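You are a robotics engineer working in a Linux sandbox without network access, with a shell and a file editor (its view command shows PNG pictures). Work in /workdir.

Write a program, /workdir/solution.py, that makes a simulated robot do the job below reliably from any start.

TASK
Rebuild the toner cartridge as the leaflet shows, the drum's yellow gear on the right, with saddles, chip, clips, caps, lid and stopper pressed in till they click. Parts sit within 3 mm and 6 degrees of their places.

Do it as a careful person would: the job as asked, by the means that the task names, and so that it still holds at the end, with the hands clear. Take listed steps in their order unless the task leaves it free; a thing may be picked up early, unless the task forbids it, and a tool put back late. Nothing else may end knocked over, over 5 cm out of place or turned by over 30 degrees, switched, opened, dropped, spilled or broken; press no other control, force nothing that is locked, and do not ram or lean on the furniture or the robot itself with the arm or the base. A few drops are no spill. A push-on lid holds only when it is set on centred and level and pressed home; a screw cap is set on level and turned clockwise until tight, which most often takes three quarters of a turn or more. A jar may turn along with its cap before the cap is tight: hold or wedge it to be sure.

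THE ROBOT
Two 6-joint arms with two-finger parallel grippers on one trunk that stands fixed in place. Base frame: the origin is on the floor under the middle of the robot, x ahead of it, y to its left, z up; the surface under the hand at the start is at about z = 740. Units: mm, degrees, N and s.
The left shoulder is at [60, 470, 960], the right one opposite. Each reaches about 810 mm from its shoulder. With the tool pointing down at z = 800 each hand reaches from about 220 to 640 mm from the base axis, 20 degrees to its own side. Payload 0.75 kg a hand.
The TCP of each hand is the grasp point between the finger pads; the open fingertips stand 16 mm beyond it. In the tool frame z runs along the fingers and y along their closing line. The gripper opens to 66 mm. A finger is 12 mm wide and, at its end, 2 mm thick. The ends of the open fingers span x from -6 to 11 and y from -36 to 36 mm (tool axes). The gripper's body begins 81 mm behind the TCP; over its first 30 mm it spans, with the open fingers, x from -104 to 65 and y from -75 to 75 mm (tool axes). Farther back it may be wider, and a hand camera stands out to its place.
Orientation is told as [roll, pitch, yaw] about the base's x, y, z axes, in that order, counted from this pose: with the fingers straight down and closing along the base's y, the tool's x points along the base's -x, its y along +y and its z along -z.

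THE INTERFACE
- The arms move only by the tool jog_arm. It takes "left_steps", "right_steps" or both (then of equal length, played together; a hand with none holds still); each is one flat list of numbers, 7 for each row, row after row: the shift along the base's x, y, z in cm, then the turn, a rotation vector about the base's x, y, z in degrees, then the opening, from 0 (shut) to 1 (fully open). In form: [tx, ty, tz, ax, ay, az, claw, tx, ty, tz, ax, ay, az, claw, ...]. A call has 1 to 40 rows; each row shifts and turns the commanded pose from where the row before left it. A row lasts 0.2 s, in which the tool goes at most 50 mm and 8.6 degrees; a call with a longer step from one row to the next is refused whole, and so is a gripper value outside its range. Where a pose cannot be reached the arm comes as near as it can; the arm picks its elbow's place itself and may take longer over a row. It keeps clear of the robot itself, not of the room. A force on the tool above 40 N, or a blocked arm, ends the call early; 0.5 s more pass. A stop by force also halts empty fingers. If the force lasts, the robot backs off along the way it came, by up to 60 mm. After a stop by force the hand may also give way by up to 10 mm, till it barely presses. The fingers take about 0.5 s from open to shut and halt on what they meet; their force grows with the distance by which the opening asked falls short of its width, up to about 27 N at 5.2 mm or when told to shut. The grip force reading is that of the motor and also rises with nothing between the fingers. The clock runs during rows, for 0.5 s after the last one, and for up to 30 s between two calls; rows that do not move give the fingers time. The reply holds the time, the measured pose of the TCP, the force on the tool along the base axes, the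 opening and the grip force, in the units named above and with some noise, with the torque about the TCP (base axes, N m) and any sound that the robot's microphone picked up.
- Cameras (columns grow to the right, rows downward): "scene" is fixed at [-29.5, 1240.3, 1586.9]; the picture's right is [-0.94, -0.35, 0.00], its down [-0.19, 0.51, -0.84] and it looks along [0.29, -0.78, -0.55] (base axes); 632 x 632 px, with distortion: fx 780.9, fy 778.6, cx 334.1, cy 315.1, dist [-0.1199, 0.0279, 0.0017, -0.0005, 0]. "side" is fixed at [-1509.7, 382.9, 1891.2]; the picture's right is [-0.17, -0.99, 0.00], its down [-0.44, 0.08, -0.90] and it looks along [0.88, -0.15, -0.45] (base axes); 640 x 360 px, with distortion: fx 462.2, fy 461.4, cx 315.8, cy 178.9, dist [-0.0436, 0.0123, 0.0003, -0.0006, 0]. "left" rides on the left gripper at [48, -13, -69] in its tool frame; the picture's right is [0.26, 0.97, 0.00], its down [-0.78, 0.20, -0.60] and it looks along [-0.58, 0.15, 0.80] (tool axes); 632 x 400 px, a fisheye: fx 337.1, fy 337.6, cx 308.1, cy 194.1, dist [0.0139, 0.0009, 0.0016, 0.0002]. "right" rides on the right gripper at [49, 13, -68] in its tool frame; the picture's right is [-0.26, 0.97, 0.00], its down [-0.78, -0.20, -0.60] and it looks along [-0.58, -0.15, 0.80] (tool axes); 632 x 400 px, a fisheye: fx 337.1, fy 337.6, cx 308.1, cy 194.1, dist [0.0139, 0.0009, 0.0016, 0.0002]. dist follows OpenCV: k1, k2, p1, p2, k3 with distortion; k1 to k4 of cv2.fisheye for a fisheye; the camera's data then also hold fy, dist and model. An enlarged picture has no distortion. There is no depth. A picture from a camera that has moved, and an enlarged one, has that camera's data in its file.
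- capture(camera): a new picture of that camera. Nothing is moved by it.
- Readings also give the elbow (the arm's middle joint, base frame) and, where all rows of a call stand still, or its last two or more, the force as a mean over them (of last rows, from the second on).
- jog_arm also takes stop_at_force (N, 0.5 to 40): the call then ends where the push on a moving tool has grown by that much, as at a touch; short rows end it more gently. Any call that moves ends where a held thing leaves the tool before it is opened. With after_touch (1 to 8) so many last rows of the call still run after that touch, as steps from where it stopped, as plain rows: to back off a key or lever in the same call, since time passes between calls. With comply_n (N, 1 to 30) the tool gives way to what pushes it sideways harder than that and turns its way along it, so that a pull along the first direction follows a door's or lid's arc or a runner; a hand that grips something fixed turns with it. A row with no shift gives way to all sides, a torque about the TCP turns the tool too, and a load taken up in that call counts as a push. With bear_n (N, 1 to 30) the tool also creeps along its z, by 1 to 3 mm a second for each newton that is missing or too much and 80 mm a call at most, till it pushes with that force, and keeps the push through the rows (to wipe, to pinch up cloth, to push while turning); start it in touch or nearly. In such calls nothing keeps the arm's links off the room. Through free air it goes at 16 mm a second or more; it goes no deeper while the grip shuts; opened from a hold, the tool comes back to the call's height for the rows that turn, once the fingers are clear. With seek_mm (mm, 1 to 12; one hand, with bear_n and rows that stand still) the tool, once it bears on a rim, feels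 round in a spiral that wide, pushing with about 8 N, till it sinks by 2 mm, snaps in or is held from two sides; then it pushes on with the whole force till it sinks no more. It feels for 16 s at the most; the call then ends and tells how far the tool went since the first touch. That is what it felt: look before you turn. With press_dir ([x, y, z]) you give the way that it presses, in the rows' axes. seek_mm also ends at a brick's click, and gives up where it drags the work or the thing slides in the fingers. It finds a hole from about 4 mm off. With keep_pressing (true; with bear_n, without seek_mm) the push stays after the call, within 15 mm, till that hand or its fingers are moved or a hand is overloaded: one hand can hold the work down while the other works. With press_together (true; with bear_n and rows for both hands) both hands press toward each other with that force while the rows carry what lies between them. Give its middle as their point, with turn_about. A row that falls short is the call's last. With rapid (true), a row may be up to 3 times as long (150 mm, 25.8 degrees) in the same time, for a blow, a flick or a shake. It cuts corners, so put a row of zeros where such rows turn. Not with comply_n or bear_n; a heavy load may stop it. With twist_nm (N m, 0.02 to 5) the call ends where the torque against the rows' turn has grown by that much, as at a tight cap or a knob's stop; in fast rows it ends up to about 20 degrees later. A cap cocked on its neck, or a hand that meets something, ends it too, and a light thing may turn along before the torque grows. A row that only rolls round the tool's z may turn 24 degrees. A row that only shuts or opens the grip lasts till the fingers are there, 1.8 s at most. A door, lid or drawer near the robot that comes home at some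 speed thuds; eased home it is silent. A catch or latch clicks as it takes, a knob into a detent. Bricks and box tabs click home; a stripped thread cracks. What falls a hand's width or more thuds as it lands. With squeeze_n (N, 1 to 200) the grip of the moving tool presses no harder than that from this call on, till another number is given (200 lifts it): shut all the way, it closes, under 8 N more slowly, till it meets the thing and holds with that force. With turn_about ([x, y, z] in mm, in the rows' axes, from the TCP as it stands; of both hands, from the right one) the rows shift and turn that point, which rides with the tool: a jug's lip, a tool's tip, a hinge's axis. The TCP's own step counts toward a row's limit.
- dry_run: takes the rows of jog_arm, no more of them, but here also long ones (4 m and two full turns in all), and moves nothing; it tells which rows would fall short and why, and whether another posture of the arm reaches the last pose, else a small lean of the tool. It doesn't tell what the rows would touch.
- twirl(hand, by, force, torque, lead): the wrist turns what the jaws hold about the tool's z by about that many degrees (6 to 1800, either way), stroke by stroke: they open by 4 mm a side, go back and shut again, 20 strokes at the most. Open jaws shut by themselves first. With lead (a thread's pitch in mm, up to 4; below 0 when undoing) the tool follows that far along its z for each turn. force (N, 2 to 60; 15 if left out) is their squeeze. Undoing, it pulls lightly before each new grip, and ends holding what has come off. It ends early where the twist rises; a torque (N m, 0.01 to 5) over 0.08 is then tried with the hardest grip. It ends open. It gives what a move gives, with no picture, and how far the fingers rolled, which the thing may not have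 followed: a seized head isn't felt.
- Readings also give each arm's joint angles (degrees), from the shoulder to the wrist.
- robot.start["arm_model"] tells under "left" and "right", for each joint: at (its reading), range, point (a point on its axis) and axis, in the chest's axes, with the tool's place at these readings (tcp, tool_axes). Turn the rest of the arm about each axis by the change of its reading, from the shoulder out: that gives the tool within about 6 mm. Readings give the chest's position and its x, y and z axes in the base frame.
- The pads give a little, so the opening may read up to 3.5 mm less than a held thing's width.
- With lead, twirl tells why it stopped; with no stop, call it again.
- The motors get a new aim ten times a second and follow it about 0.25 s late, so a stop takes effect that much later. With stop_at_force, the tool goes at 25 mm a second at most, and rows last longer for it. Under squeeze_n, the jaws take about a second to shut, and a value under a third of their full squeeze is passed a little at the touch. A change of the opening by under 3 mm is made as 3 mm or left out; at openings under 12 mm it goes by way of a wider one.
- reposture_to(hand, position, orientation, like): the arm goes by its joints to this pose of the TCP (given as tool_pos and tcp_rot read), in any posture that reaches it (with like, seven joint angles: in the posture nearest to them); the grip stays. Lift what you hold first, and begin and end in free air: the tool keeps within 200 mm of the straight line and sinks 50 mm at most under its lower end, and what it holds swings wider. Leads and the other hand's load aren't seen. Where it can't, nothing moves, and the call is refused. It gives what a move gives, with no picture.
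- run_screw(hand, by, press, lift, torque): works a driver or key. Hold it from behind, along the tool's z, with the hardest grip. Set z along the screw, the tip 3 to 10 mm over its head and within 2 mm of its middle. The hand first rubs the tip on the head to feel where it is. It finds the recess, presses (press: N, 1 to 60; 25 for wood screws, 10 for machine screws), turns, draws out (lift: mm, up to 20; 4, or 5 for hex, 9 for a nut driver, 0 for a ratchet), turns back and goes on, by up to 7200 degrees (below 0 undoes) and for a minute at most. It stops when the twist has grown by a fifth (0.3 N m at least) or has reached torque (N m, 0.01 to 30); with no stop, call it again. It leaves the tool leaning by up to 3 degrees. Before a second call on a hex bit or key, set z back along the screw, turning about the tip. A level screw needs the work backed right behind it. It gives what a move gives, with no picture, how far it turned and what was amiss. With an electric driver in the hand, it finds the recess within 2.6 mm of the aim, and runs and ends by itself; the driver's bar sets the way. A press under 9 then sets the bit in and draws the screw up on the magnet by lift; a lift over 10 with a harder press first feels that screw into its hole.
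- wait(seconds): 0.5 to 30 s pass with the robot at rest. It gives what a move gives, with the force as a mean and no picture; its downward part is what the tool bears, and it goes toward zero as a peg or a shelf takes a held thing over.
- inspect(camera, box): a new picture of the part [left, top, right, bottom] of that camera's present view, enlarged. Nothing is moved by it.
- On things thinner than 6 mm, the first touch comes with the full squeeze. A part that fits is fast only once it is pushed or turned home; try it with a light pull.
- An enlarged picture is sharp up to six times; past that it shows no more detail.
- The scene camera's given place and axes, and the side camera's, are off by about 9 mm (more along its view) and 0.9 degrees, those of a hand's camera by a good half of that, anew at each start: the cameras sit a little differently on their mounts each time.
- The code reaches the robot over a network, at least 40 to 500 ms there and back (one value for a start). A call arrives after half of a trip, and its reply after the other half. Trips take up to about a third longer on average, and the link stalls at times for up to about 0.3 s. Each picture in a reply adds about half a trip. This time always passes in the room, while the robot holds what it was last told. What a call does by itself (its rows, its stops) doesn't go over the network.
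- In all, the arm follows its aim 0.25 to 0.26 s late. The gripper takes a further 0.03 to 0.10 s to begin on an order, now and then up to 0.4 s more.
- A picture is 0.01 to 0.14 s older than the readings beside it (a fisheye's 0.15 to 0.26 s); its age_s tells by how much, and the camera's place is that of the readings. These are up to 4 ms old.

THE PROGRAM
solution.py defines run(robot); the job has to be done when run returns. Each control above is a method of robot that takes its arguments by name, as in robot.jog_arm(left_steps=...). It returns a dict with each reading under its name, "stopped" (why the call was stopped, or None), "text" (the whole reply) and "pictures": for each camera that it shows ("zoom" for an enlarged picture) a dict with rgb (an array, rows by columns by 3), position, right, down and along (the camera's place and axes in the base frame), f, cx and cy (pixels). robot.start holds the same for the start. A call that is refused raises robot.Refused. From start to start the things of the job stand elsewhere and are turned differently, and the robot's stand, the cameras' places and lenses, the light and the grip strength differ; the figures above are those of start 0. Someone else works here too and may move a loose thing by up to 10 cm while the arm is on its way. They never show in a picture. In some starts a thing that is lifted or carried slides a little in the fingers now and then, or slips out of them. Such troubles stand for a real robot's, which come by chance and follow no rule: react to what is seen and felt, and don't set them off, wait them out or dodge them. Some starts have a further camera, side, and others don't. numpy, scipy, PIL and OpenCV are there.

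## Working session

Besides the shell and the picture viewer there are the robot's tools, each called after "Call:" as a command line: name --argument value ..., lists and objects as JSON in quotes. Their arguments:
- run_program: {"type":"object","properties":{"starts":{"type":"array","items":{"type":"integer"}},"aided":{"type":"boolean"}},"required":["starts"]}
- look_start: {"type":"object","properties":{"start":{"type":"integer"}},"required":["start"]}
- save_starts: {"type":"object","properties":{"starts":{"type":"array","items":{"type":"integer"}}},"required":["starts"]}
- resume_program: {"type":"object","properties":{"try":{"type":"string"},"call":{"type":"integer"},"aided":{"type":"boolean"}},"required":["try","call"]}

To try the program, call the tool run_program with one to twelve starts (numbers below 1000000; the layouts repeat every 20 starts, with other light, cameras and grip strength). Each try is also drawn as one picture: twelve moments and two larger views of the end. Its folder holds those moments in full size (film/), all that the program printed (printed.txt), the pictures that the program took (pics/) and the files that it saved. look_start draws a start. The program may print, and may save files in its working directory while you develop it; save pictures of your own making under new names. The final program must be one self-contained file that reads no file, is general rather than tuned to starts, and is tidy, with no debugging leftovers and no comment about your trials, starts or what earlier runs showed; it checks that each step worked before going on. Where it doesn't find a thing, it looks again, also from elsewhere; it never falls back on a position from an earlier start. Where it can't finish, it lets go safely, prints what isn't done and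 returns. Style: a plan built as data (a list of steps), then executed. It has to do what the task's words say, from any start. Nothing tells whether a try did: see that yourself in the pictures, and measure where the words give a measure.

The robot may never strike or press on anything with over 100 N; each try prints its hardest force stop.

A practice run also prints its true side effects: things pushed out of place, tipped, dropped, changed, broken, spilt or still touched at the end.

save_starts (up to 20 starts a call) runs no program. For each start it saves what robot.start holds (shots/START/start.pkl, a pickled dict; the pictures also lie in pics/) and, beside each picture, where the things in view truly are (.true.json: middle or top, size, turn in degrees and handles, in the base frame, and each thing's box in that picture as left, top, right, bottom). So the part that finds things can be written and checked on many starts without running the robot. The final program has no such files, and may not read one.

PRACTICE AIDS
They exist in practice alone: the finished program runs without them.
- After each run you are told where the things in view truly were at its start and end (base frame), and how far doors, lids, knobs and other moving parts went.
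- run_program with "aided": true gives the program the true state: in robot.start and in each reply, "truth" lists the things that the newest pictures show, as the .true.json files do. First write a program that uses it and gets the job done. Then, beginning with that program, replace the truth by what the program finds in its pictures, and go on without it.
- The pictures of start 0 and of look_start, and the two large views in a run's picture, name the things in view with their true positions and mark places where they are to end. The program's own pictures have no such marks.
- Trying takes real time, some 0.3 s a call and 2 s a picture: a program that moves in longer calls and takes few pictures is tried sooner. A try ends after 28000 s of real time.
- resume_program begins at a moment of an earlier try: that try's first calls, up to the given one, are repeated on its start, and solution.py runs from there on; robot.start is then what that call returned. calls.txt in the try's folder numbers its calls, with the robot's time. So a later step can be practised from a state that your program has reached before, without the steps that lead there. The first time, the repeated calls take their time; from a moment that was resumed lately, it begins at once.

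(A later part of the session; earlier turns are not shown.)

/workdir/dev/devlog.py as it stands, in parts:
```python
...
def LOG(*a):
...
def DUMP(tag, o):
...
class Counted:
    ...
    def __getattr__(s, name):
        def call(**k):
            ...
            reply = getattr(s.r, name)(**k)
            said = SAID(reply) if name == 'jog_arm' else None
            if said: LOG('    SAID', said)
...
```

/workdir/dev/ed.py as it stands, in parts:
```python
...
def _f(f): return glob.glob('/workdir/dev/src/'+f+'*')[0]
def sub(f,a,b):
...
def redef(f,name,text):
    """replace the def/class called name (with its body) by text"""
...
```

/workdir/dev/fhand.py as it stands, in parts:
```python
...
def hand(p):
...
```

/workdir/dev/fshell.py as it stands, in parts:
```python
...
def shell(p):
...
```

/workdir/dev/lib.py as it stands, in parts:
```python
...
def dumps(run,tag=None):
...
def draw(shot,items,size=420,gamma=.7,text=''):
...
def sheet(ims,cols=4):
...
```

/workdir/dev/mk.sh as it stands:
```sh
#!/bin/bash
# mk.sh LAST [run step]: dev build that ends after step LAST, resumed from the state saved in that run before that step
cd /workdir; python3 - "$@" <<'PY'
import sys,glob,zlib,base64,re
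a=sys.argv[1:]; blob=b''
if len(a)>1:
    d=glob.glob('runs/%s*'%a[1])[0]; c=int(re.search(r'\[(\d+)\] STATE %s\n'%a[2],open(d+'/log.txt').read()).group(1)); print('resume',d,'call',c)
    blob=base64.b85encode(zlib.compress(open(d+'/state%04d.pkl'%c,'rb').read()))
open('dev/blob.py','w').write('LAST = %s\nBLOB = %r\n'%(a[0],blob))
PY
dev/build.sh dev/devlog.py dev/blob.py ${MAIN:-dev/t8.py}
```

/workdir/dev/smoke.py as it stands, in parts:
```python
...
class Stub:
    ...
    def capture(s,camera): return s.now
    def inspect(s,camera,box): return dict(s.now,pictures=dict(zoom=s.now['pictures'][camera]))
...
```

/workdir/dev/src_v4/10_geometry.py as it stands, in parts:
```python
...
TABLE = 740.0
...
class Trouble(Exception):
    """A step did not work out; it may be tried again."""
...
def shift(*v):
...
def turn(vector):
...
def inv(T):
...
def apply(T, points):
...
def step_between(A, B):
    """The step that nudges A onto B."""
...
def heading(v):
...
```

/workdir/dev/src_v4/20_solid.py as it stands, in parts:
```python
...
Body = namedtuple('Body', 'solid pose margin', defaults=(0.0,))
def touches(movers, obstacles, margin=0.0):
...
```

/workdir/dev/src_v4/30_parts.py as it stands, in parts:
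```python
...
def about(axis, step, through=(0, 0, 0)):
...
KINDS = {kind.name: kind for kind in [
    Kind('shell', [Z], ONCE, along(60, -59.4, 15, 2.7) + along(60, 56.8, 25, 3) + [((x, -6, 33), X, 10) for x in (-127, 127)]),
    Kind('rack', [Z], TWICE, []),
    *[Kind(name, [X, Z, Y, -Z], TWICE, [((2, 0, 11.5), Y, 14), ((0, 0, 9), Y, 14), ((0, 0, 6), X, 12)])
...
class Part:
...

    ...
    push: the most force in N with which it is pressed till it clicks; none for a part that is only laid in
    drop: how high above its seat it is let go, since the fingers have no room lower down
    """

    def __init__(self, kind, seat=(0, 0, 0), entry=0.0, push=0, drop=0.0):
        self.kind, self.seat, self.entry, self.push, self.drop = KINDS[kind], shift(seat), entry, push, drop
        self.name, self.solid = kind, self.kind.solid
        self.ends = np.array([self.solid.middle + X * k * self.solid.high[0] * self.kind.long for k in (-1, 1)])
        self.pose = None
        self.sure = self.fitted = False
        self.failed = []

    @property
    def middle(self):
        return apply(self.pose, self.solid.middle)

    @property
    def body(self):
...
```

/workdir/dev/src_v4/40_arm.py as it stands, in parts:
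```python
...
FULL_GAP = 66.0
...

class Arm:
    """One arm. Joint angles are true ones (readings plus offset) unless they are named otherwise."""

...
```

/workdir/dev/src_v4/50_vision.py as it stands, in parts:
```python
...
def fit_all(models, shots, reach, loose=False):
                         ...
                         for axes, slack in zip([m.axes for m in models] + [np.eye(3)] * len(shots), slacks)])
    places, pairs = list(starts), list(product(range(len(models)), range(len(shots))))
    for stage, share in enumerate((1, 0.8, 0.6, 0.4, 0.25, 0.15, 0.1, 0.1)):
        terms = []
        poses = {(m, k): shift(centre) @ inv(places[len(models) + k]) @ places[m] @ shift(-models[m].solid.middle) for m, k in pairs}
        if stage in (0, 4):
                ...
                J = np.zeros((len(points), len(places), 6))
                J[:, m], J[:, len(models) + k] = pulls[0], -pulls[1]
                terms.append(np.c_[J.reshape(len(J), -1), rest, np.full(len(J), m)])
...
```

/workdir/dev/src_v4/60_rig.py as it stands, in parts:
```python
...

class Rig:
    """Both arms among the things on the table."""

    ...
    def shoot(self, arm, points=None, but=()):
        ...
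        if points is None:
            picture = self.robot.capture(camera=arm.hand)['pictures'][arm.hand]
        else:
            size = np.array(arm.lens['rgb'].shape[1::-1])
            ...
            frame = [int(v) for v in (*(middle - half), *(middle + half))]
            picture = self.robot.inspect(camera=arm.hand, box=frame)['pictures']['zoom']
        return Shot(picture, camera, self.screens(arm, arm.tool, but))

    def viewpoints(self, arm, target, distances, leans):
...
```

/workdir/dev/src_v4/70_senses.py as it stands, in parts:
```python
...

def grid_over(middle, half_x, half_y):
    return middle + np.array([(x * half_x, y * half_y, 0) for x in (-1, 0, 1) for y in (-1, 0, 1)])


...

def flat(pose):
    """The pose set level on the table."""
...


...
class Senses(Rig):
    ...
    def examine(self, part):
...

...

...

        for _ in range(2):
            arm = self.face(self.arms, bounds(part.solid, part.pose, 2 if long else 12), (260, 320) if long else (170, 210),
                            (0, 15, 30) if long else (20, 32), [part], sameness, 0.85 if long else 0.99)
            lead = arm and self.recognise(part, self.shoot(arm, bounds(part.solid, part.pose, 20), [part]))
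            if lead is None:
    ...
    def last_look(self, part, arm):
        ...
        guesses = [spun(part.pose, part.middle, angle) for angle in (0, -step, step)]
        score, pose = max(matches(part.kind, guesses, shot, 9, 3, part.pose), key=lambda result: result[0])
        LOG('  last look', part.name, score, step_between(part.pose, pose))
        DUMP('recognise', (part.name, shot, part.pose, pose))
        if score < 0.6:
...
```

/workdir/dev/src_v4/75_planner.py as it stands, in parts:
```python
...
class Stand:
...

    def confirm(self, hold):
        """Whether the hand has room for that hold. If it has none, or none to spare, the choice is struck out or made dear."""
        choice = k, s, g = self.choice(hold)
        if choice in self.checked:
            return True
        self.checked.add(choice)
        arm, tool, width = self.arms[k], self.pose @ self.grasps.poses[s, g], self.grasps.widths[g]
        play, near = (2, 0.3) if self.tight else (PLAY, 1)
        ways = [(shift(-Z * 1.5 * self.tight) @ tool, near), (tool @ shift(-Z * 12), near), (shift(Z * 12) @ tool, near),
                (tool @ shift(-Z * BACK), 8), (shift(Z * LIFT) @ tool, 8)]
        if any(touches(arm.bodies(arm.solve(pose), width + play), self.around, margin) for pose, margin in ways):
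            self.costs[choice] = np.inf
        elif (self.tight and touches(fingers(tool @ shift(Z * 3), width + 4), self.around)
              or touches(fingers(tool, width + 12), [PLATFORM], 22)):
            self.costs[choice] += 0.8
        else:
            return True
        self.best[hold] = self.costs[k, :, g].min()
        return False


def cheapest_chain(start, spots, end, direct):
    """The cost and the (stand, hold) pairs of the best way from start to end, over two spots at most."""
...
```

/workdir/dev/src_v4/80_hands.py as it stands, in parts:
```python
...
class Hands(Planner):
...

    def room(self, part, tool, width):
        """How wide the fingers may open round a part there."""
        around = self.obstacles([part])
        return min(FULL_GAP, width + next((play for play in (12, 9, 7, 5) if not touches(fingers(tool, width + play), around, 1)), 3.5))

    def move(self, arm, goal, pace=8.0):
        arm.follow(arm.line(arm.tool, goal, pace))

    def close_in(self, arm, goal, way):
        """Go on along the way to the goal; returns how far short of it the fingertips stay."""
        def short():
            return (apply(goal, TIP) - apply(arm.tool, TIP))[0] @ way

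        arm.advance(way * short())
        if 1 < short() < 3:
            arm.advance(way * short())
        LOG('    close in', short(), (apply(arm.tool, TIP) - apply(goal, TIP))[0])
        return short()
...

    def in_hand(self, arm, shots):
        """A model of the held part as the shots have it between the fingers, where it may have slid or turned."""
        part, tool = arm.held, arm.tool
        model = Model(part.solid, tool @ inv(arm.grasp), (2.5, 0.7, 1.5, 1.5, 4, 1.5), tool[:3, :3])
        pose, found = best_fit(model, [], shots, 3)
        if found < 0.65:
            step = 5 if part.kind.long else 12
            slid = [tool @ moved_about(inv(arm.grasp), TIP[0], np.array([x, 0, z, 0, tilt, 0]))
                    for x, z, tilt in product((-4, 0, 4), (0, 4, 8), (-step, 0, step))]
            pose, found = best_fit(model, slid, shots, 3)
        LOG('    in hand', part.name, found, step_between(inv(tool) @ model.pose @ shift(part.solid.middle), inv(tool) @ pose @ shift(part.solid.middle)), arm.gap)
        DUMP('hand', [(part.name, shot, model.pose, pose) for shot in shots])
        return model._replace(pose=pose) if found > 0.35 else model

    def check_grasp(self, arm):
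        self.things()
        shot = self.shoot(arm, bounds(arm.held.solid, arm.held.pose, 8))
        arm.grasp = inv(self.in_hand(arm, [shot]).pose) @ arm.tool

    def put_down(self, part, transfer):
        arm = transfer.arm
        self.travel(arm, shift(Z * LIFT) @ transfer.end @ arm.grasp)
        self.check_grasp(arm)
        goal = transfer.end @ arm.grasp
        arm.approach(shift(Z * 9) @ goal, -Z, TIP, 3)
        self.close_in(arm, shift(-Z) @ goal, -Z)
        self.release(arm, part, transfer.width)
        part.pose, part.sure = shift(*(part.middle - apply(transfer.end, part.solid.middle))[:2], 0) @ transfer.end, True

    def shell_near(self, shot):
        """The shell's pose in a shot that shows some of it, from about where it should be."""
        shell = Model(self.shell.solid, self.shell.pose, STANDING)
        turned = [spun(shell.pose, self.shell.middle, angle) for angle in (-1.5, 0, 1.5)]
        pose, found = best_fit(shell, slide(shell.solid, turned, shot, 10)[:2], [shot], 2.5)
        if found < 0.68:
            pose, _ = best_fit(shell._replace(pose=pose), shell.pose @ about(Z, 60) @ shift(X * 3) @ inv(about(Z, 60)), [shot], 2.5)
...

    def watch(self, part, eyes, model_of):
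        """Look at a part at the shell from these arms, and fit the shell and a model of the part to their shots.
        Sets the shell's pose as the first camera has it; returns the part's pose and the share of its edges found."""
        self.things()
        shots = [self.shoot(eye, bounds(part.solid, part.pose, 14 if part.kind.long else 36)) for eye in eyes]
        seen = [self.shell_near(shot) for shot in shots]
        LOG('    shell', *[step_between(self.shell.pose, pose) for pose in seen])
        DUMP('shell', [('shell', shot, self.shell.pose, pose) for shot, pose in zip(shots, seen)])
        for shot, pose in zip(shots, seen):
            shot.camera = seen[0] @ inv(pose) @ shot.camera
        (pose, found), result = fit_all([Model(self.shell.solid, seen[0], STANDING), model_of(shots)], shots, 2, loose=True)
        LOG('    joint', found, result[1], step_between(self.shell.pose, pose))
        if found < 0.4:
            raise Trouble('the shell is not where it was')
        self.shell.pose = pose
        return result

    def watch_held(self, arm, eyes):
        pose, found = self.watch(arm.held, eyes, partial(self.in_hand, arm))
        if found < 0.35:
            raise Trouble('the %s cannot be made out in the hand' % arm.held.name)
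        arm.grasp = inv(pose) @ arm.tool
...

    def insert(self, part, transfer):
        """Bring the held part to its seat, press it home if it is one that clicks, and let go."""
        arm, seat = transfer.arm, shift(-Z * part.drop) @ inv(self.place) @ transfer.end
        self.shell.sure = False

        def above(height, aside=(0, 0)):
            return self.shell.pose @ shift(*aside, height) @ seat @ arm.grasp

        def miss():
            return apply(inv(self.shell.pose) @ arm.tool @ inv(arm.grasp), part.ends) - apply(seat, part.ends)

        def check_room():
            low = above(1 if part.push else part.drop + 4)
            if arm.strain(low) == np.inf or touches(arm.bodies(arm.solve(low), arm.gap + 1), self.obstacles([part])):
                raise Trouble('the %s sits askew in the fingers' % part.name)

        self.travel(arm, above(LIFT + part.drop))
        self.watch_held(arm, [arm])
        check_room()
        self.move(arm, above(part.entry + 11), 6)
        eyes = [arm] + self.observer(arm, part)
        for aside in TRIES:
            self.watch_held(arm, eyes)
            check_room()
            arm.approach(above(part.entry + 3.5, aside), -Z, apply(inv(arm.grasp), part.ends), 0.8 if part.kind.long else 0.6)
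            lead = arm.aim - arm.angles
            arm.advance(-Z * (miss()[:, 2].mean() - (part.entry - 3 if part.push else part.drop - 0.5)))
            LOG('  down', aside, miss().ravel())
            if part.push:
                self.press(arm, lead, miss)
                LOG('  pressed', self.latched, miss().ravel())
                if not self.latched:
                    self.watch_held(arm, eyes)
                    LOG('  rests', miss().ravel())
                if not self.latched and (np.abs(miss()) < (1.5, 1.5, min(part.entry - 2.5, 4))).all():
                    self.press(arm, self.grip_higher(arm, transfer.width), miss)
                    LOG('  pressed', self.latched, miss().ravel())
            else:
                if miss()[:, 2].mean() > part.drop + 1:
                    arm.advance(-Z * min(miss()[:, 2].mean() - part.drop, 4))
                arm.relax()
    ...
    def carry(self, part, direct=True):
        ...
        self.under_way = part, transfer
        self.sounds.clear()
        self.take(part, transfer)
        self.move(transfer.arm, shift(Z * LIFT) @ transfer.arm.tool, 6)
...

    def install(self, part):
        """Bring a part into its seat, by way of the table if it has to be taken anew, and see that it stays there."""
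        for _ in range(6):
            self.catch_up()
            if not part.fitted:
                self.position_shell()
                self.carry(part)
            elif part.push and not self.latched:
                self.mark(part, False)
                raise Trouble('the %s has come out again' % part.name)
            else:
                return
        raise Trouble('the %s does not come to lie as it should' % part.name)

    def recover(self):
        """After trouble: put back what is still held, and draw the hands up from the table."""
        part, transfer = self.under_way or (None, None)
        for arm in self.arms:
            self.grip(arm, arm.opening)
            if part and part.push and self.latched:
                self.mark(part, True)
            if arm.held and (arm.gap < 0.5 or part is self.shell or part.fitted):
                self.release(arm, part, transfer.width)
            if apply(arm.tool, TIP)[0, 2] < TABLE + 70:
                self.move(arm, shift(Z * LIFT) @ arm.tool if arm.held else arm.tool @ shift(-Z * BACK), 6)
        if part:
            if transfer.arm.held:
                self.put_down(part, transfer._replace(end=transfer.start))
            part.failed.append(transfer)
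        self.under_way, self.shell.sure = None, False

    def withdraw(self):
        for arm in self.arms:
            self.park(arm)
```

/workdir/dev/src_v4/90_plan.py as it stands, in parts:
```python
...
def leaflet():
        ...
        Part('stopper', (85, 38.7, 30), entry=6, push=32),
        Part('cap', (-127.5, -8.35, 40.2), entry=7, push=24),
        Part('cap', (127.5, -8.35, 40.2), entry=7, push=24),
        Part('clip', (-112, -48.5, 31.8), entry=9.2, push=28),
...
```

```bash
cd /workdir; cat > /tmp/e1.py <<'EOF'
exec(open('/workdir/dev/ed.py').read())
# ---- vision
sub('50', '''    places, pairs = list(starts), list(product(range(len(models)), range(len(shots))))
''', '''    places, pairs = list(starts), list(product(range(len(models)), range(len(shots))))
    cameras = [len(models) + [tuple(other.eye) for other in shots].index(tuple(shot.eye)) for shot in shots]
''')
sub('50', "inv(places[len(models) + k])", "inv(places[cameras[k]])")
sub('50', "J[:, m], J[:, len(models) + k] = pulls[0], -pulls[1]", "J[:, m], J[:, cameras[k]] = pulls[0], -pulls[1]")
redef('50', 'best_fit', '''
def distance(solid, a, b):
    """How far apart a solid's corners are, on average, at two poses."""
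    return np.linalg.norm(apply(a - b, solid.corners), axis=1).mean()


def best_fit(model, guesses, shots, reach):
    """The best of the fits from the model's own pose and from other guesses: by the share and the number of the edges
    that were found, by the colours, and by how near it stays to the model's pose."""
    def merit(pose, found):
        shown = sum(len(shot.edges(model.solid, pose, 900)[0]) for shot in shots)
        colours = np.mean([shot.colour_match(model.solid, pose) for shot in shots])
        return found + 0.1 * np.log(shown + 1) + 0.25 * colours - min(0.012 * distance(model.solid, pose, model.pose), 0.08)

    fits = [fit_all([model._replace(pose=pose)], shots, reach)[0] for pose in [model.pose, *guesses]]
    LOG('      fits', np.array([found for _, found in fits]))
    return max(fits, key=lambda result: merit(*result)) if guesses else fits[0]
''')
# ---- sounds
sub('40', '''            self.sounds += re.findall(r'\\b(?:snap|pop)\\b', self.reply['text'])
''', '''            self.sounds += clicks_in(self.reply)
''')
sub('40', '''class Arm:
''', '''def clicks_in(reply):
    """A catch snaps as it takes and pops as it lets go."""
    return re.findall(r'\\b(?:snap|pop)\\b', reply['text'])


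class Arm:
''')
sub('60', '''    @property
    def latched(self):
        """Whether a part was heard to click home, and not to come out since."""
        return self.sounds[-1:] == ['snap']
''', '''    def latched(self, part=None):
        """Whether the fitted parts that click, and this one, have all been heard to, and none to come out since."""
        due = sum(other.push > 0 and (other.fitted or other is part) for other in self.parts)
        return self.sounds.count('snap') - self.sounds.count('pop') >= due
''')
sub('60', '''            picture = self.robot.capture(camera=arm.hand)['pictures'][arm.hand]
''', '''            reply = self.robot.capture(camera=arm.hand)
''')
sub('60', '''            picture = self.robot.inspect(camera=arm.hand, box=frame)['pictures']['zoom']
        return Shot(picture, camera, self.screens(arm, arm.tool, but))
''', '''            reply = self.robot.inspect(camera=arm.hand, box=frame)
        self.sounds += clicks_in(reply)
        return Shot(reply['pictures'][arm.hand if points is None else 'zoom'], camera, self.screens(arm, arm.tool, but))

    def close_ups(self, arm, part):
        """Shots that show a part large: each end in view of a long one, all of a small one in that hand."""
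        if not part.kind.long:
            return [self.shoot(arm, bounds(part.solid, part.pose, 8))] if arm.held else []
        ends = apply(part.pose, part.ends)
        return [self.shoot(arm, grid_over(end, 25, 25)) for end in ends if self.share_seen(arm, arm.tool, end[None], [part, self.shell])]
''')
# helpers move up
s=open(_f('70')).read()
a=s.index('def grid_over'); b=s.index('def flat(')
helpers=s[a:b]; open(_f('70'),'w').write(s[:a]+s[b:])
sub('60','class Rig:\n', helpers+'class Rig:\n')
sub('70', '''        score, pose = max(matches(part.kind, guesses, shot, 9, 3, part.pose), key=lambda result: result[0])
''', '''        score, pose = max(matches(part.kind, guesses, shot, 9, 3, part.pose),
                          key=lambda result: result[0] - 0.015 * distance(part.solid, result[1], part.pose))
''')
# ---- planner
redef('75', 'confirm', '''
    def confirm(self, hold):
        """Whether the hand has room for that hold. If it has none, or little to spare, the choice is struck out or made dear."""
        choice = k, s, g = self.choice(hold)
        if choice in self.checked:
            return True
        self.checked.add(choice)
        arm, tool, width = self.arms[k], self.pose @ self.grasps.poses[s, g], self.grasps.widths[g]
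        play, near = (2, 0.3) if self.tight else (PLAY, 1)
        ways = [(shift(-Z * 1.5 * self.tight) @ tool, near), (tool @ shift(-Z * 12), near), (shift(Z * 12) @ tool, near),
                (tool @ shift(-Z * BACK), 8), (shift(Z * LIFT) @ tool, 8)]
        if any(touches(arm.bodies(arm.solve(pose), width + play), self.around, margin) for pose, margin in ways):
            extra = np.inf
        elif self.tight:
            extra = 0.8 * touches(fingers(tool @ shift(Z * 3), width + 4), self.around)
            extra += 0.3 * sum(touches(fingers(shift(Z * margin) @ tool, width + 6), self.around, margin) for margin in (2, 4))
        else:
            extra = 0.8 * touches(fingers(tool, width + 12), [PLATFORM], 22)
        self.costs[choice] += extra
        self.best[hold] = self.costs[k, :, g].min()
        return not extra
''')
# ---- parts
sub('30', '''    drop: how high above its seat it is let go, since the fingers have no room lower down
    """

    def __init__(self, kind, seat=(0, 0, 0), entry=0.0, push=0, drop=0.0):
        self.kind, self.seat, self.entry, self.push, self.drop = KINDS[kind], shift(seat), entry, push, drop
        self.name, self.solid = kind, self.kind.solid
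''', '''    drop: how high above its seat it is let go, since the fingers have no room lower down
    button: where on it the fingertips may press, if not on the middle of its top
    """

    def __init__(self, kind, seat=(0, 0, 0), entry=0.0, push=0, drop=0.0, button=None):
        self.kind, self.seat, self.entry, self.push, self.drop = KINDS[kind], shift(seat), entry, push, drop
        self.name, self.solid = kind, self.kind.solid
        self.button = shift(button or Z * self.solid.high[2])
''')
sub('90', "Part('cap', (-127.5, -8.35, 40.2), entry=7, push=24)", "Part('cap', (-127.5, -8.35, 40.2), entry=7, push=24, button=(0, 8, 12))")
sub('90', "Part('cap', (127.5, -8.35, 40.2), entry=7, push=24)", "Part('cap', (127.5, -8.35, 40.2), entry=7, push=24, button=(0, 8, 12))")
# ---- hands
redef('80', 'room', '''
    def room(self, part, tool, width):
        """How wide the fingers may open round a part there."""
        around = self.obstacles([part])
        plays = (play for play, margin in ((12, 3), (9, 2.5), (7, 2), (5, 1))
                 if not touches(fingers(shift(Z * margin) @ tool, width + play), around, margin))
        return min(FULL_GAP, width + next(plays, 3.5))

    def has_room(self, arm, tool):
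        """Whether the hand, as it holds a part, can be there."""
        return arm.strain(tool) < np.inf and not touches(arm.bodies(arm.solve(tool), arm.gap + 1), self.obstacles([arm.held]))
''')
sub('80', '''        if 1 < short() < 3:
            arm.advance(way * short())
''', '''        for _ in range(2):
            if 1 < short() < 6:
                arm.advance(way * min(short(), 3))
''')
redef('80', 'in_hand', '''
    def in_hand(self, arm, shots):
        """A model of the held part as the shots have it between the fingers, where it may have slid or turned."""
        part, tool = arm.held, arm.tool
        model = Model(part.solid, tool @ inv(arm.grasp), (2.5, 0.7, 1.5, 1.5, 4, 1.5), tool[:3, :3])
        lengthwise = [model.pose @ shift(X * x) for x in (-8, -4, 4, 8) if part.kind.long]
        pose, found = best_fit(model, lengthwise, shots, 3)
        if found < 0.65:
            step = 5 if part.kind.long else 14
            slid = [tool @ moved_about(inv(arm.grasp), TIP[0], np.array([x, 0, z, 0, tilt, 0]))
                    for x, z, tilt in product((-4, 0, 4), (-3, 3), (-step, 0, step))]
            pose, found = best_fit(model, [pose, *slid], shots, 3)
        pinched = touches(fingers(tool, arm.gap), [Body(part.solid, pose)], 1)
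        LOG('    in hand', part.name, found, step_between(inv(tool) @ model.pose @ shift(part.solid.middle), inv(tool) @ pose @ shift(part.solid.middle)), arm.gap, pinched)
        DUMP('hand', [(part.name, shot, model.pose, pose) for shot in shots])
        return model._replace(pose=pose) if found > 0.35 and pinched else model
''')
redef('80', 'check_grasp', '''
    def check_grasp(self, arm):
        self.things()
        part = arm.held
        shots = [self.shoot(arm, bounds(part.solid, part.pose, 8))] + (self.close_ups(arm, part) if part.kind.long else [])
        arm.grasp = inv(self.in_hand(arm, shots).pose) @ arm.tool
''')
redef('80', 'put_down', '''
    def put_down(self, part, transfer):
        """Leave the held part on the table: as planned, or as it hangs if it is too far askew in the fingers."""
        arm, planned = transfer.arm, transfer.end @ transfer.grasp
        self.travel(arm, shift(Z * LIFT) @ planned)
        self.check_grasp(arm)
        goal = transfer.end @ arm.grasp
        part.sure = self.has_room(arm, goal)
        if not part.sure:
            lowest, due = (apply(pose, part.solid.corners)[:, 2].min() for pose in (planned @ inv(arm.grasp), transfer.end))
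            goal = shift(Z * max(due - lowest, 1)) @ planned
        arm.approach(shift(Z * 9) @ goal, -Z, TIP, 3)
        self.close_in(arm, shift(-Z) @ goal, -Z)
        self.release(arm, part, transfer.width)
        part.pose = shift(*(part.middle - apply(transfer.end, part.solid.middle))[:2], 0) @ transfer.end
''')
redef('80', 'watch', '''
    def watch(self, part, eyes, model_of):
        """Look at a part at the shell from these arms, and fit the shell and a model of the part to their shots.
        Sets the shell's pose as the first camera has it; returns the part's pose and the share of its edges found."""
        self.things()
        around = bounds(part.solid, part.pose, 14 if part.kind.long else 36)
        groups = [[self.shoot(eye, around), *self.close_ups(eye, part)] for eye in eyes]
        seen = [self.shell_near(group[0]) for group in groups]
        LOG('    shell', *[step_between(self.shell.pose, pose) for pose in seen])
        DUMP('shell', [('shell', group[0], self.shell.pose, pose) for group, pose in zip(groups, seen)])
        for group, pose in zip(groups, seen):
            for shot in group:
                shot.camera = seen[0] @ inv(pose) @ shot.camera
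        shots = sum(groups, [])
        (pose, found), result = fit_all([Model(self.shell.solid, seen[0], STANDING), model_of(shots)], shots, 2, loose=True)
        LOG('    joint', found, result[1], step_between(self.shell.pose, pose))
        if found < 0.4:
            raise Trouble('the shell is not where it was')
        self.shell.pose = pose
        return result
''')
redef('80', 'insert', '''
    def insert(self, part, transfer):
        """Bring the held part to its seat, press it home if it is one that clicks, and let go."""
        arm, seat = transfer.arm, shift(-Z * part.drop) @ inv(self.place) @ transfer.end
        sunk = (1.5, 1.5, min(part.entry - 2.5, 4)) if part.push else (np.inf, np.inf, (part.entry + part.drop) / 2)
        self.shell.sure = False

        def above(height, aside=(0, 0)):
            return self.shell.pose @ shift(*aside, height) @ seat @ arm.grasp

        def miss():
            return apply(inv(self.shell.pose) @ arm.tool @ inv(arm.grasp), part.ends) - apply(seat, part.ends)

        def look(eyes):
            self.watch_held(arm, eyes)
            if not self.has_room(arm, above(1 if part.push else part.drop + 4)):
                raise Trouble('the %s sits askew in the fingers' % part.name)

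        self.travel(arm, above(LIFT + part.drop))
        look([arm])
        self.move(arm, above(part.entry + 11), 6)
        eyes = [arm] + self.observer(arm, part)
        for aside in TRIES:
            look(eyes)
            arm.approach(above(part.entry + 3.5, aside), -Z, apply(inv(arm.grasp), part.ends), 0.8 if part.kind.long else 0.6)
            lead = arm.aim - arm.angles
            arm.advance(-Z * (miss()[:, 2].mean() - (part.entry - 3 if part.push else part.drop - 0.5)))
            LOG('  down', aside, miss().ravel())
            if part.push:
                self.press(arm, part, lead, lambda: miss()[:, 2].max() > part.entry + 1)
                LOG('  pressed', self.latched(part), miss().ravel())
            elif miss()[:, 2].mean() > part.drop + 1:
                arm.advance(-Z * min(miss()[:, 2].mean() - part.drop, 4))
            arm.relax()
            if part.push and self.latched(part):
                self.shell.pose = self.shell.pose @ shift(*miss().mean(0)[:2], 0)
                break
            self.watch_held(arm, eyes)
            LOG('  rests', miss().ravel())
            if (np.abs(miss()) < sunk).all():
                break
            self.move(arm, shift(Z * (part.entry + 11 - miss()[:, 2].min())) @ arm.tool, 4)
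        else:
            raise Trouble('the %s does not go into its place' % part.name)
        self.release(arm, part, transfer.width)
        if not part.push and not self.seated(part, eyes) and not self.seated(part, self.onlookers(part)):
            raise Trouble('the %s has not sunk into its seat' % part.name)
        self.mark(part, True)
''')
redef('80', 'grip_higher', '')
redef('80', 'press', '''
    def press(self, arm, part, lead, blocked=lambda: False):
        """Push a part straight down, ever harder till it clicks, unless it is blocked above its guide."""
        contact = arm.tool
        for force in range(4, part.push + 1, 4):
            felt = np.linalg.norm(arm.reply[arm.hand + '_contact_force'])
            if self.latched(part) or felt > 34 or force > 12 and blocked():
                break
            self.things()
            level = shift(Z * (arm.tool - contact)[2, 3]) @ contact
            arm.command([arm.solve(level) + lead + arm.yielding(part.middle, -Z * force)] * 3)
            LOG('    press', force, (apply(arm.tool, TIP) - apply(contact, TIP))[0], np.array(arm.reply[arm.hand + '_contact_force']), arm.gap)

    def push_home(self, part):
        """Press on a part that stands in its place with the shut fingertips of the hand that reaches it best."""
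        def tool(hold, height):
            return self.shell.pose @ part.seat @ part.button @ shift(Z * height) @ hold @ shift(-3, 0, -16)

        holds = [(arm, lean, yaw @ turn(np.r_[lean, 0]) @ DOWN) for arm in self.arms for yaw in about(Z, 90)
                 for lean in np.array([(0, 0), (10, 0), (-10, 0), (0, 10), (0, -10), (20, 0), (-20, 0)])]
        for arm, _, hold in sorted(holds, key=lambda h: h[0].strain(tool(h[2], 0)) + np.abs(h[1]).sum() / 20):
            if arm.strain(tool(hold, 0)) < np.inf and not touches(arm.bodies(arm.solve(tool(hold, 7)), 0), self.obstacles(), 1):
                self.park(arm.twin)
                arm.opening, part.pose = 0, self.shell.pose @ part.seat
                self.travel(arm, tool(hold, LIFT))
                self.shell.pose = self.shell_near(self.shoot(arm, bounds(part.solid, part.pose, 36)))
                arm.approach(tool(hold, 10), -Z, TIP, 0.8)
                lead = arm.aim - arm.angles
                arm.advance(-Z * 9)
                self.press(arm, part, lead)
                LOG('  pushed home', part.name, self.latched(), (inv(tool(hold, 0)) @ arm.tool)[:3, 3])
                self.move(arm, tool(hold, LIFT), 6)
                return

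    def secure(self, part):
        """Press this part and then its neighbours till all have clicked."""
        clicking = [other for other in self.parts if other.fitted and other.push]
        nearest = sorted(clicking, key=lambda other: np.linalg.norm(other.seat - part.seat))[:3]
        for other in nearest:
            self.push_home(other)
            if self.latched():
                return
        self.mark(nearest[0], False)
        raise Trouble('the %s does not click home' % nearest[0].name)
''')
sub('80', '''        self.sounds.clear()
''', '')
redef('80', 'install', '''
    def install(self, part):
        """Bring a part into its seat, by way of the table if it has to be taken anew, and see that all stays there."""
        for _ in range(8):
            self.catch_up()
            missing = [other for other in self.parts[:self.parts.index(part) + 1] if not other.fitted]
            if not self.latched():
                self.secure(part)
            elif missing:
                self.position_shell()
                self.carry(missing[0])
            else:
                return
        raise Trouble('the %s does not come to lie as it should' % part.name)
''')
redef('80', 'recover', '''
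    def recover(self):
        """After trouble: put back what is still held, and draw the hands up from the table."""
        part, transfer = self.under_way or (None, None)
        if part and part.push and self.latched(part):
            self.mark(part, True)
        for arm in self.arms:
            self.grip(arm, arm.opening)
            if arm.held and (arm.gap < 0.5 or part is self.shell or part.fitted):
                self.release(arm, part, transfer.width)
                part.pose = part.pose if part.fitted else shift(*part.middle[:2], 0) @ spun(part.kind.rests[0], Z, heading(part.pose[:, 0]))
            if apply(arm.tool, TIP)[0, 2] < TABLE + 110:
                self.move(arm, shift(Z * LIFT) @ arm.tool if arm.held else arm.tool @ shift(-Z * BACK), 6)
        if part:
            if transfer.arm.held:
                self.put_down(part, transfer._replace(end=transfer.start))
            part.failed.append(transfer)
        self.under_way, self.shell.sure = None, False
''')
EOF
python3 /tmp/e1.py && sed -i "s/said = SAID(reply) if name == 'jog_arm' else None/said = SAID(reply) if name == 'jog_arm' else [l for l in reply['text'].split('\\\\n') if 'heard' in l]/" dev/devlog.py && grep -n "said =" dev/devlog.py && dev/mk.sh 17 && python3 dev/smoke.py x; grep -n "def mark" -A6 dev/src/80_hands.py
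```

```text
19:            said = SAID(reply) if name == 'jog_arm' else [l for l in reply['text'].split('\n') if 'heard' in l]
1989 solution.py
230:    def mark(self, part, fitted):
231-        """A part that is fitted counts as a piece of the shell."""
232-        part.fitted = fitted
233-        self.shell.solid = Solid(SHAPES['shell'] + [p._replace(a=apply(other.seat, p.a), b=apply(other.seat, p.b))
234-                                                    for other in self.parts if other.fitted for p in other.solid.pieces], 1.5)
235-
236-    def press(self, arm, part, lead, blocked=lambda: False):
```

```bash
cd /workdir; export OMP_NUM_THREADS=1 OPENBLAS_NUM_THREADS=1; cat > dev/t_j.py <<'EOF'
__name__='x'; exec(open('/workdir/dev/t_h.py').read())
import types
for run in sys.argv[1:]:
    bad={}
    for t,c,o in dumps(run,'hand'):
        n,_,a,b=o[0]; k=KINDS[n]; shots=[x[1] for x in o]
        old=distance(k.solid,a,b)
        if old<2.5 or bad.get(n,0)>=3: continue
        bad[n]=bad.get(n,0)+1
        tool=tool_of(shots[0]); f0,f1=shots[0].screens[:2]; gap=np.linalg.norm((f0.pose-f1.pose)[:3,3])
        arm=types.SimpleNamespace(held=Part(n),tool=tool,grasp=inv(a)@tool,gap=gap)
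        t0=time.time(); m=Hands.in_hand(None,arm,shots)
        print(run[-2:],c,n,len(shots),'old %.1f new %.1f  new-old %.1f'%(old,distance(k.solid,a,m.pose),distance(k.solid,b,m.pose)),'%.0fs'%(time.time()-t0),flush=True)
EOF
(python3 dev/t_j.py 040_start46 040_start47 040_start45 > /tmp/a.txt 2>&1 &  python3 dev/t_j.py 040_start50 040_start52 040_start51 > /tmp/b.txt 2>&1; wait); cat /tmp/a.txt /tmp/b.txt
```

```text
46 428 developer roller 1 old 2.7 new 2.7  new-old 0.0 0s
46 464 drum 1 old 3.0 new 3.0  new-old 0.0 0s
46 572 wiper 1 old 3.0 new 3.0  new-old 0.0 0s
46 575 wiper 1 old 4.9 new 4.9  new-old 0.0 0s
46 580 wiper 2 old 9.3 new 9.3  new-old 0.3 1s
46 660 cap 1 old 7.8 new 4.4  new-old 3.8 1s
46 664 cap 2 old 4.5 new 0.0  new-old 4.5 1s
46 679 cap 2 old 11.6 new 5.1  new-old 15.6 1s
47 463 developer roller 1 old 2.7 new 2.7  new-old 0.0 0s
47 468 developer roller 2 old 3.6 new 3.6  new-old 0.0 0s
47 476 developer roller 2 old 5.9 new 5.9  new-old 0.2 1s
47 540 auger 1 old 2.5 new 0.0  new-old 2.5 0s
47 549 auger 2 old 7.8 new 0.0  new-old 7.8 1s
47 558 auger 2 old 9.3 new 0.0  new-old 9.3 1s
47 921 cap 1 old 7.6 new 5.0  new-old 2.9 1s
47 979 clip 1 old 5.6 new 4.9  new-old 0.8 0s
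47 998 clip 2 old 5.5 new 2.5  new-old 3.9 1s
47 1001 clip 2 old 4.7 new 4.9  new-old 3.1 1s
45 370 developer roller 2 old 2.5 new 4.3  new-old 4.9 0s
45 377 developer roller 2 old 9.9 new 11.1  new-old 4.5 1s
45 391 developer roller 2 old 11.4 new 12.0  new-old 3.0 1s
45 530 wiper 2 old 3.0 new 3.0  new-old 0.0 0s
45 681 cap 1 old 8.9 new 6.2  new-old 2.9 1s
45 784 cap 1 old 5.8 new 7.0  new-old 11.0 1s
50 331 chip 2 old 2.8 new 2.8  new-old 0.0 0s
50 478 developer roller 2 old 3.1 new 6.5  new-old 7.9 0s
50 484 developer roller 2 old 12.4 new 11.8  new-old 13.1 1s
50 520 developer roller 1 old 4.9 new 11.5  new-old 8.5 0s
50 609 drum 1 old 4.5 new 4.5  new-old 0.0 0s
50 614 drum 2 old 2.7 new 2.7  new-old 0.0 0s
50 639 auger 1 old 4.3 new 0.0  new-old 4.3 0s
50 647 auger 2 old 6.4 new 0.0  new-old 6.4 1s
50 727 wiper 2 old 2.5 new 2.5  new-old 0.0 0s
50 738 wiper 2 old 4.8 new 1.1  new-old 4.6 1s
50 780 stopper 2 old 4.8 new 4.7  new-old 8.0 1s
50 796 stopper 2 old 3.2 new 4.0  new-old 2.1 1s
50 901 cap 2 old 3.2 new 3.2  new-old 0.0 0s
50 987 clip 2 old 8.7 new 4.1  new-old 12.8 1s
50 990 clip 2 old 4.9 new 3.8  new-old 5.1 1s
50 1037 clip 2 old 4.8 new 1.8  new-old 5.7 1s
52 237 cap 1 old 3.5 new 3.1  new-old 0.5 1s
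52 241 cap 1 old 2.6 new 2.6  new-old 0.0 0s
52 487 developer roller 1 old 2.5 new 2.5  new-old 0.0 0s
52 492 developer roller 2 old 4.7 new 4.7  new-old 0.0 0s
52 518 drum 1 old 2.8 new 2.8  new-old 0.0 0s
52 526 drum 2 old 2.8 new 6.8  new-old 7.0 0s
52 533 drum 2 old 9.4 new 11.2  new-old 2.1 1s
52 853 auger 2 old 3.8 new 0.0  new-old 3.8 1s
52 950 wiper 2 old 4.6 new 4.6  new-old 0.0 0s
52 1017 cap 1 old 10.6 new 3.1  new-old 9.5 1s
51 474 developer roller 1 old 3.5 new 3.5  new-old 0.0 0s
51 479 developer roller 2 old 3.9 new 3.9  new-old 0.0 0s
51 543 auger 1 old 2.8 new 0.0  new-old 2.8 0s
51 548 auger 2 old 6.1 new 0.0  new-old 6.1 1s
51 785 clip 1 old 5.7 new 0.5  new-old 5.3 0s
51 799 clip 1 old 8.3 new 4.8  new-old 12.7 0s
51 801 clip 1 old 7.6 new 0.0  new-old 7.6 0s
```

```bash
cd /workdir; export OMP_NUM_THREADS=1 OPENBLAS_NUM_THREADS=1; sed -i 's/\[Body(part.solid, pose)\], 1)/[Body(part.solid, pose)], 3)/' dev/src/80_hands.py; cat > dev/t_k.py <<'EOF'
__name__='x'; exec(open('/workdir/dev/t_h.py').read())
import types
ims=[]
for run,cs in (('040_start46',[660]),('040_start47',[921,979]),('040_start45',[681,784]),('040_start50',[780,987]),('040_start51',[799]),('040_start52',[1017])):
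    for t,c,o in dumps(run,'hand'):
        if c not in cs: continue
        n,_,a,b=o[0]; k=KINDS[n]; shots=[x[1] for x in o]
        tool=tool_of(shots[0]); f0,f1=shots[0].screens[:2]; gap=np.linalg.norm((f0.pose-f1.pose)[:3,3])
        arm=types.SimpleNamespace(held=Part(n),tool=tool,grasp=inv(a)@tool,gap=gap)
        m=Hands.in_hand(None,arm,shots)
        H=hyp(k,tool,a,shots,[m.pose])
        print(run,c,n,[(round(f,2),round(float(cc),2),round(distance(k.solid,a,p),1),sum(len(s.edges(k.solid,p,900)[0]) for s in shots)) for f,cc,p in H])
        ims.append(draw(shots[0],[(k.solid,a),(k.solid,m.pose)],size=520,text='%s %d'%(run[-2:],c)))
sheet(ims,3)
EOF
python3 dev/t_k.py
```

```text
040_start46 660 cap [(np.float64(0.6), 0.89, np.float64(0.6), 421), (np.float64(0.78), 0.87, np.float64(5.0), 292)]
040_start47 921 cap [(np.float64(0.64), 0.94, np.float64(0.4), 424), (np.float64(0.86), 0.91, np.float64(5.8), 360)]
040_start47 979 clip [(np.float64(0.47), 0.81, np.float64(1.2), 123), (np.float64(0.67), 0.8, np.float64(5.5), 109)]
040_start45 681 cap [(np.float64(0.61), 0.9, np.float64(1.0), 417), (np.float64(0.88), 0.89, np.float64(7.7), 284)]
040_start45 784 cap [(np.float64(0.62), 0.02, np.float64(2.0), 349), (np.float64(0.88), 0.0, np.float64(7.8), 419)]
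040_start50 780 stopper [(np.float64(0.3), 0.84, np.float64(0.8), 290), (np.float64(0.82), 0.98, np.float64(4.7), 324)]
040_start50 987 clip [(np.float64(0.59), 0.88, np.float64(2.2), 165), (np.float64(0.77), 0.89, np.float64(4.2), 222)]
040_start51 799 clip [(np.float64(0.58), 0.49, np.float64(2.0), 97), (np.float64(0.55), 0.46, np.float64(5.1), 180)]
040_start52 1017 cap [(np.float64(0.54), 0.5, np.float64(1.0), 418), (np.float64(0.69), 0.53, np.float64(2.9), 405)]
```

View /workdir/dev/m.png

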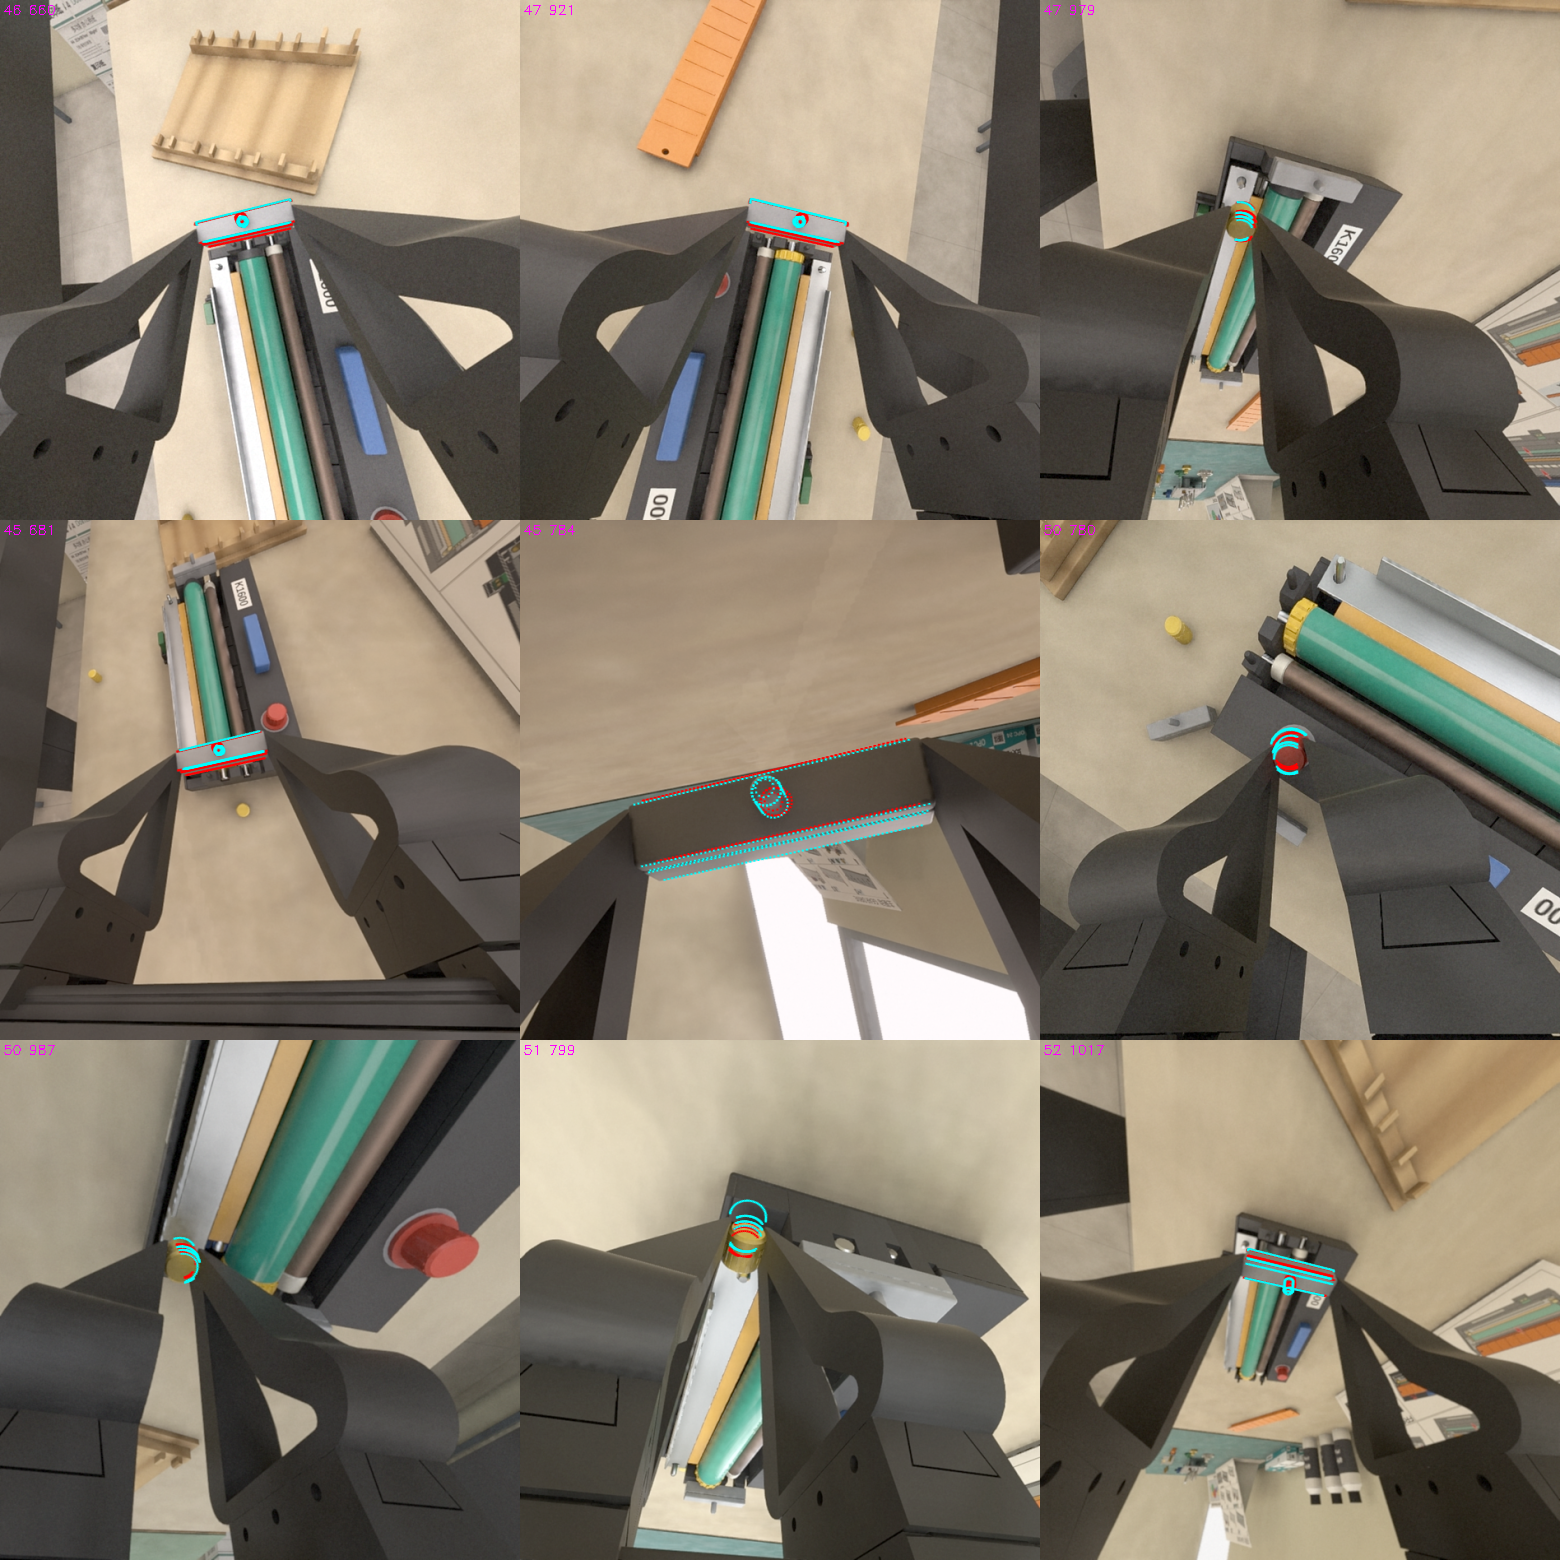

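```bash
cd /workdir; python3 - <<'EOF'
exec(open('/workdir/dev/ed.py').read())
sub('80','''        (pose, found), result = fit_all([Model(self.shell.solid, seen[0], STANDING), model_of(shots)], shots, 2, loose=True)
''','''        model = model_of(shots if part.kind.long else [group[-1] for group in groups])
        (pose, found), result = fit_all([Model(self.shell.solid, seen[0], STANDING), model], shots, 2, loose=True)
''')
EOF
dev/mk.sh 17 && python3 dev/smoke.py x
```

```text
1990 solution.py
```

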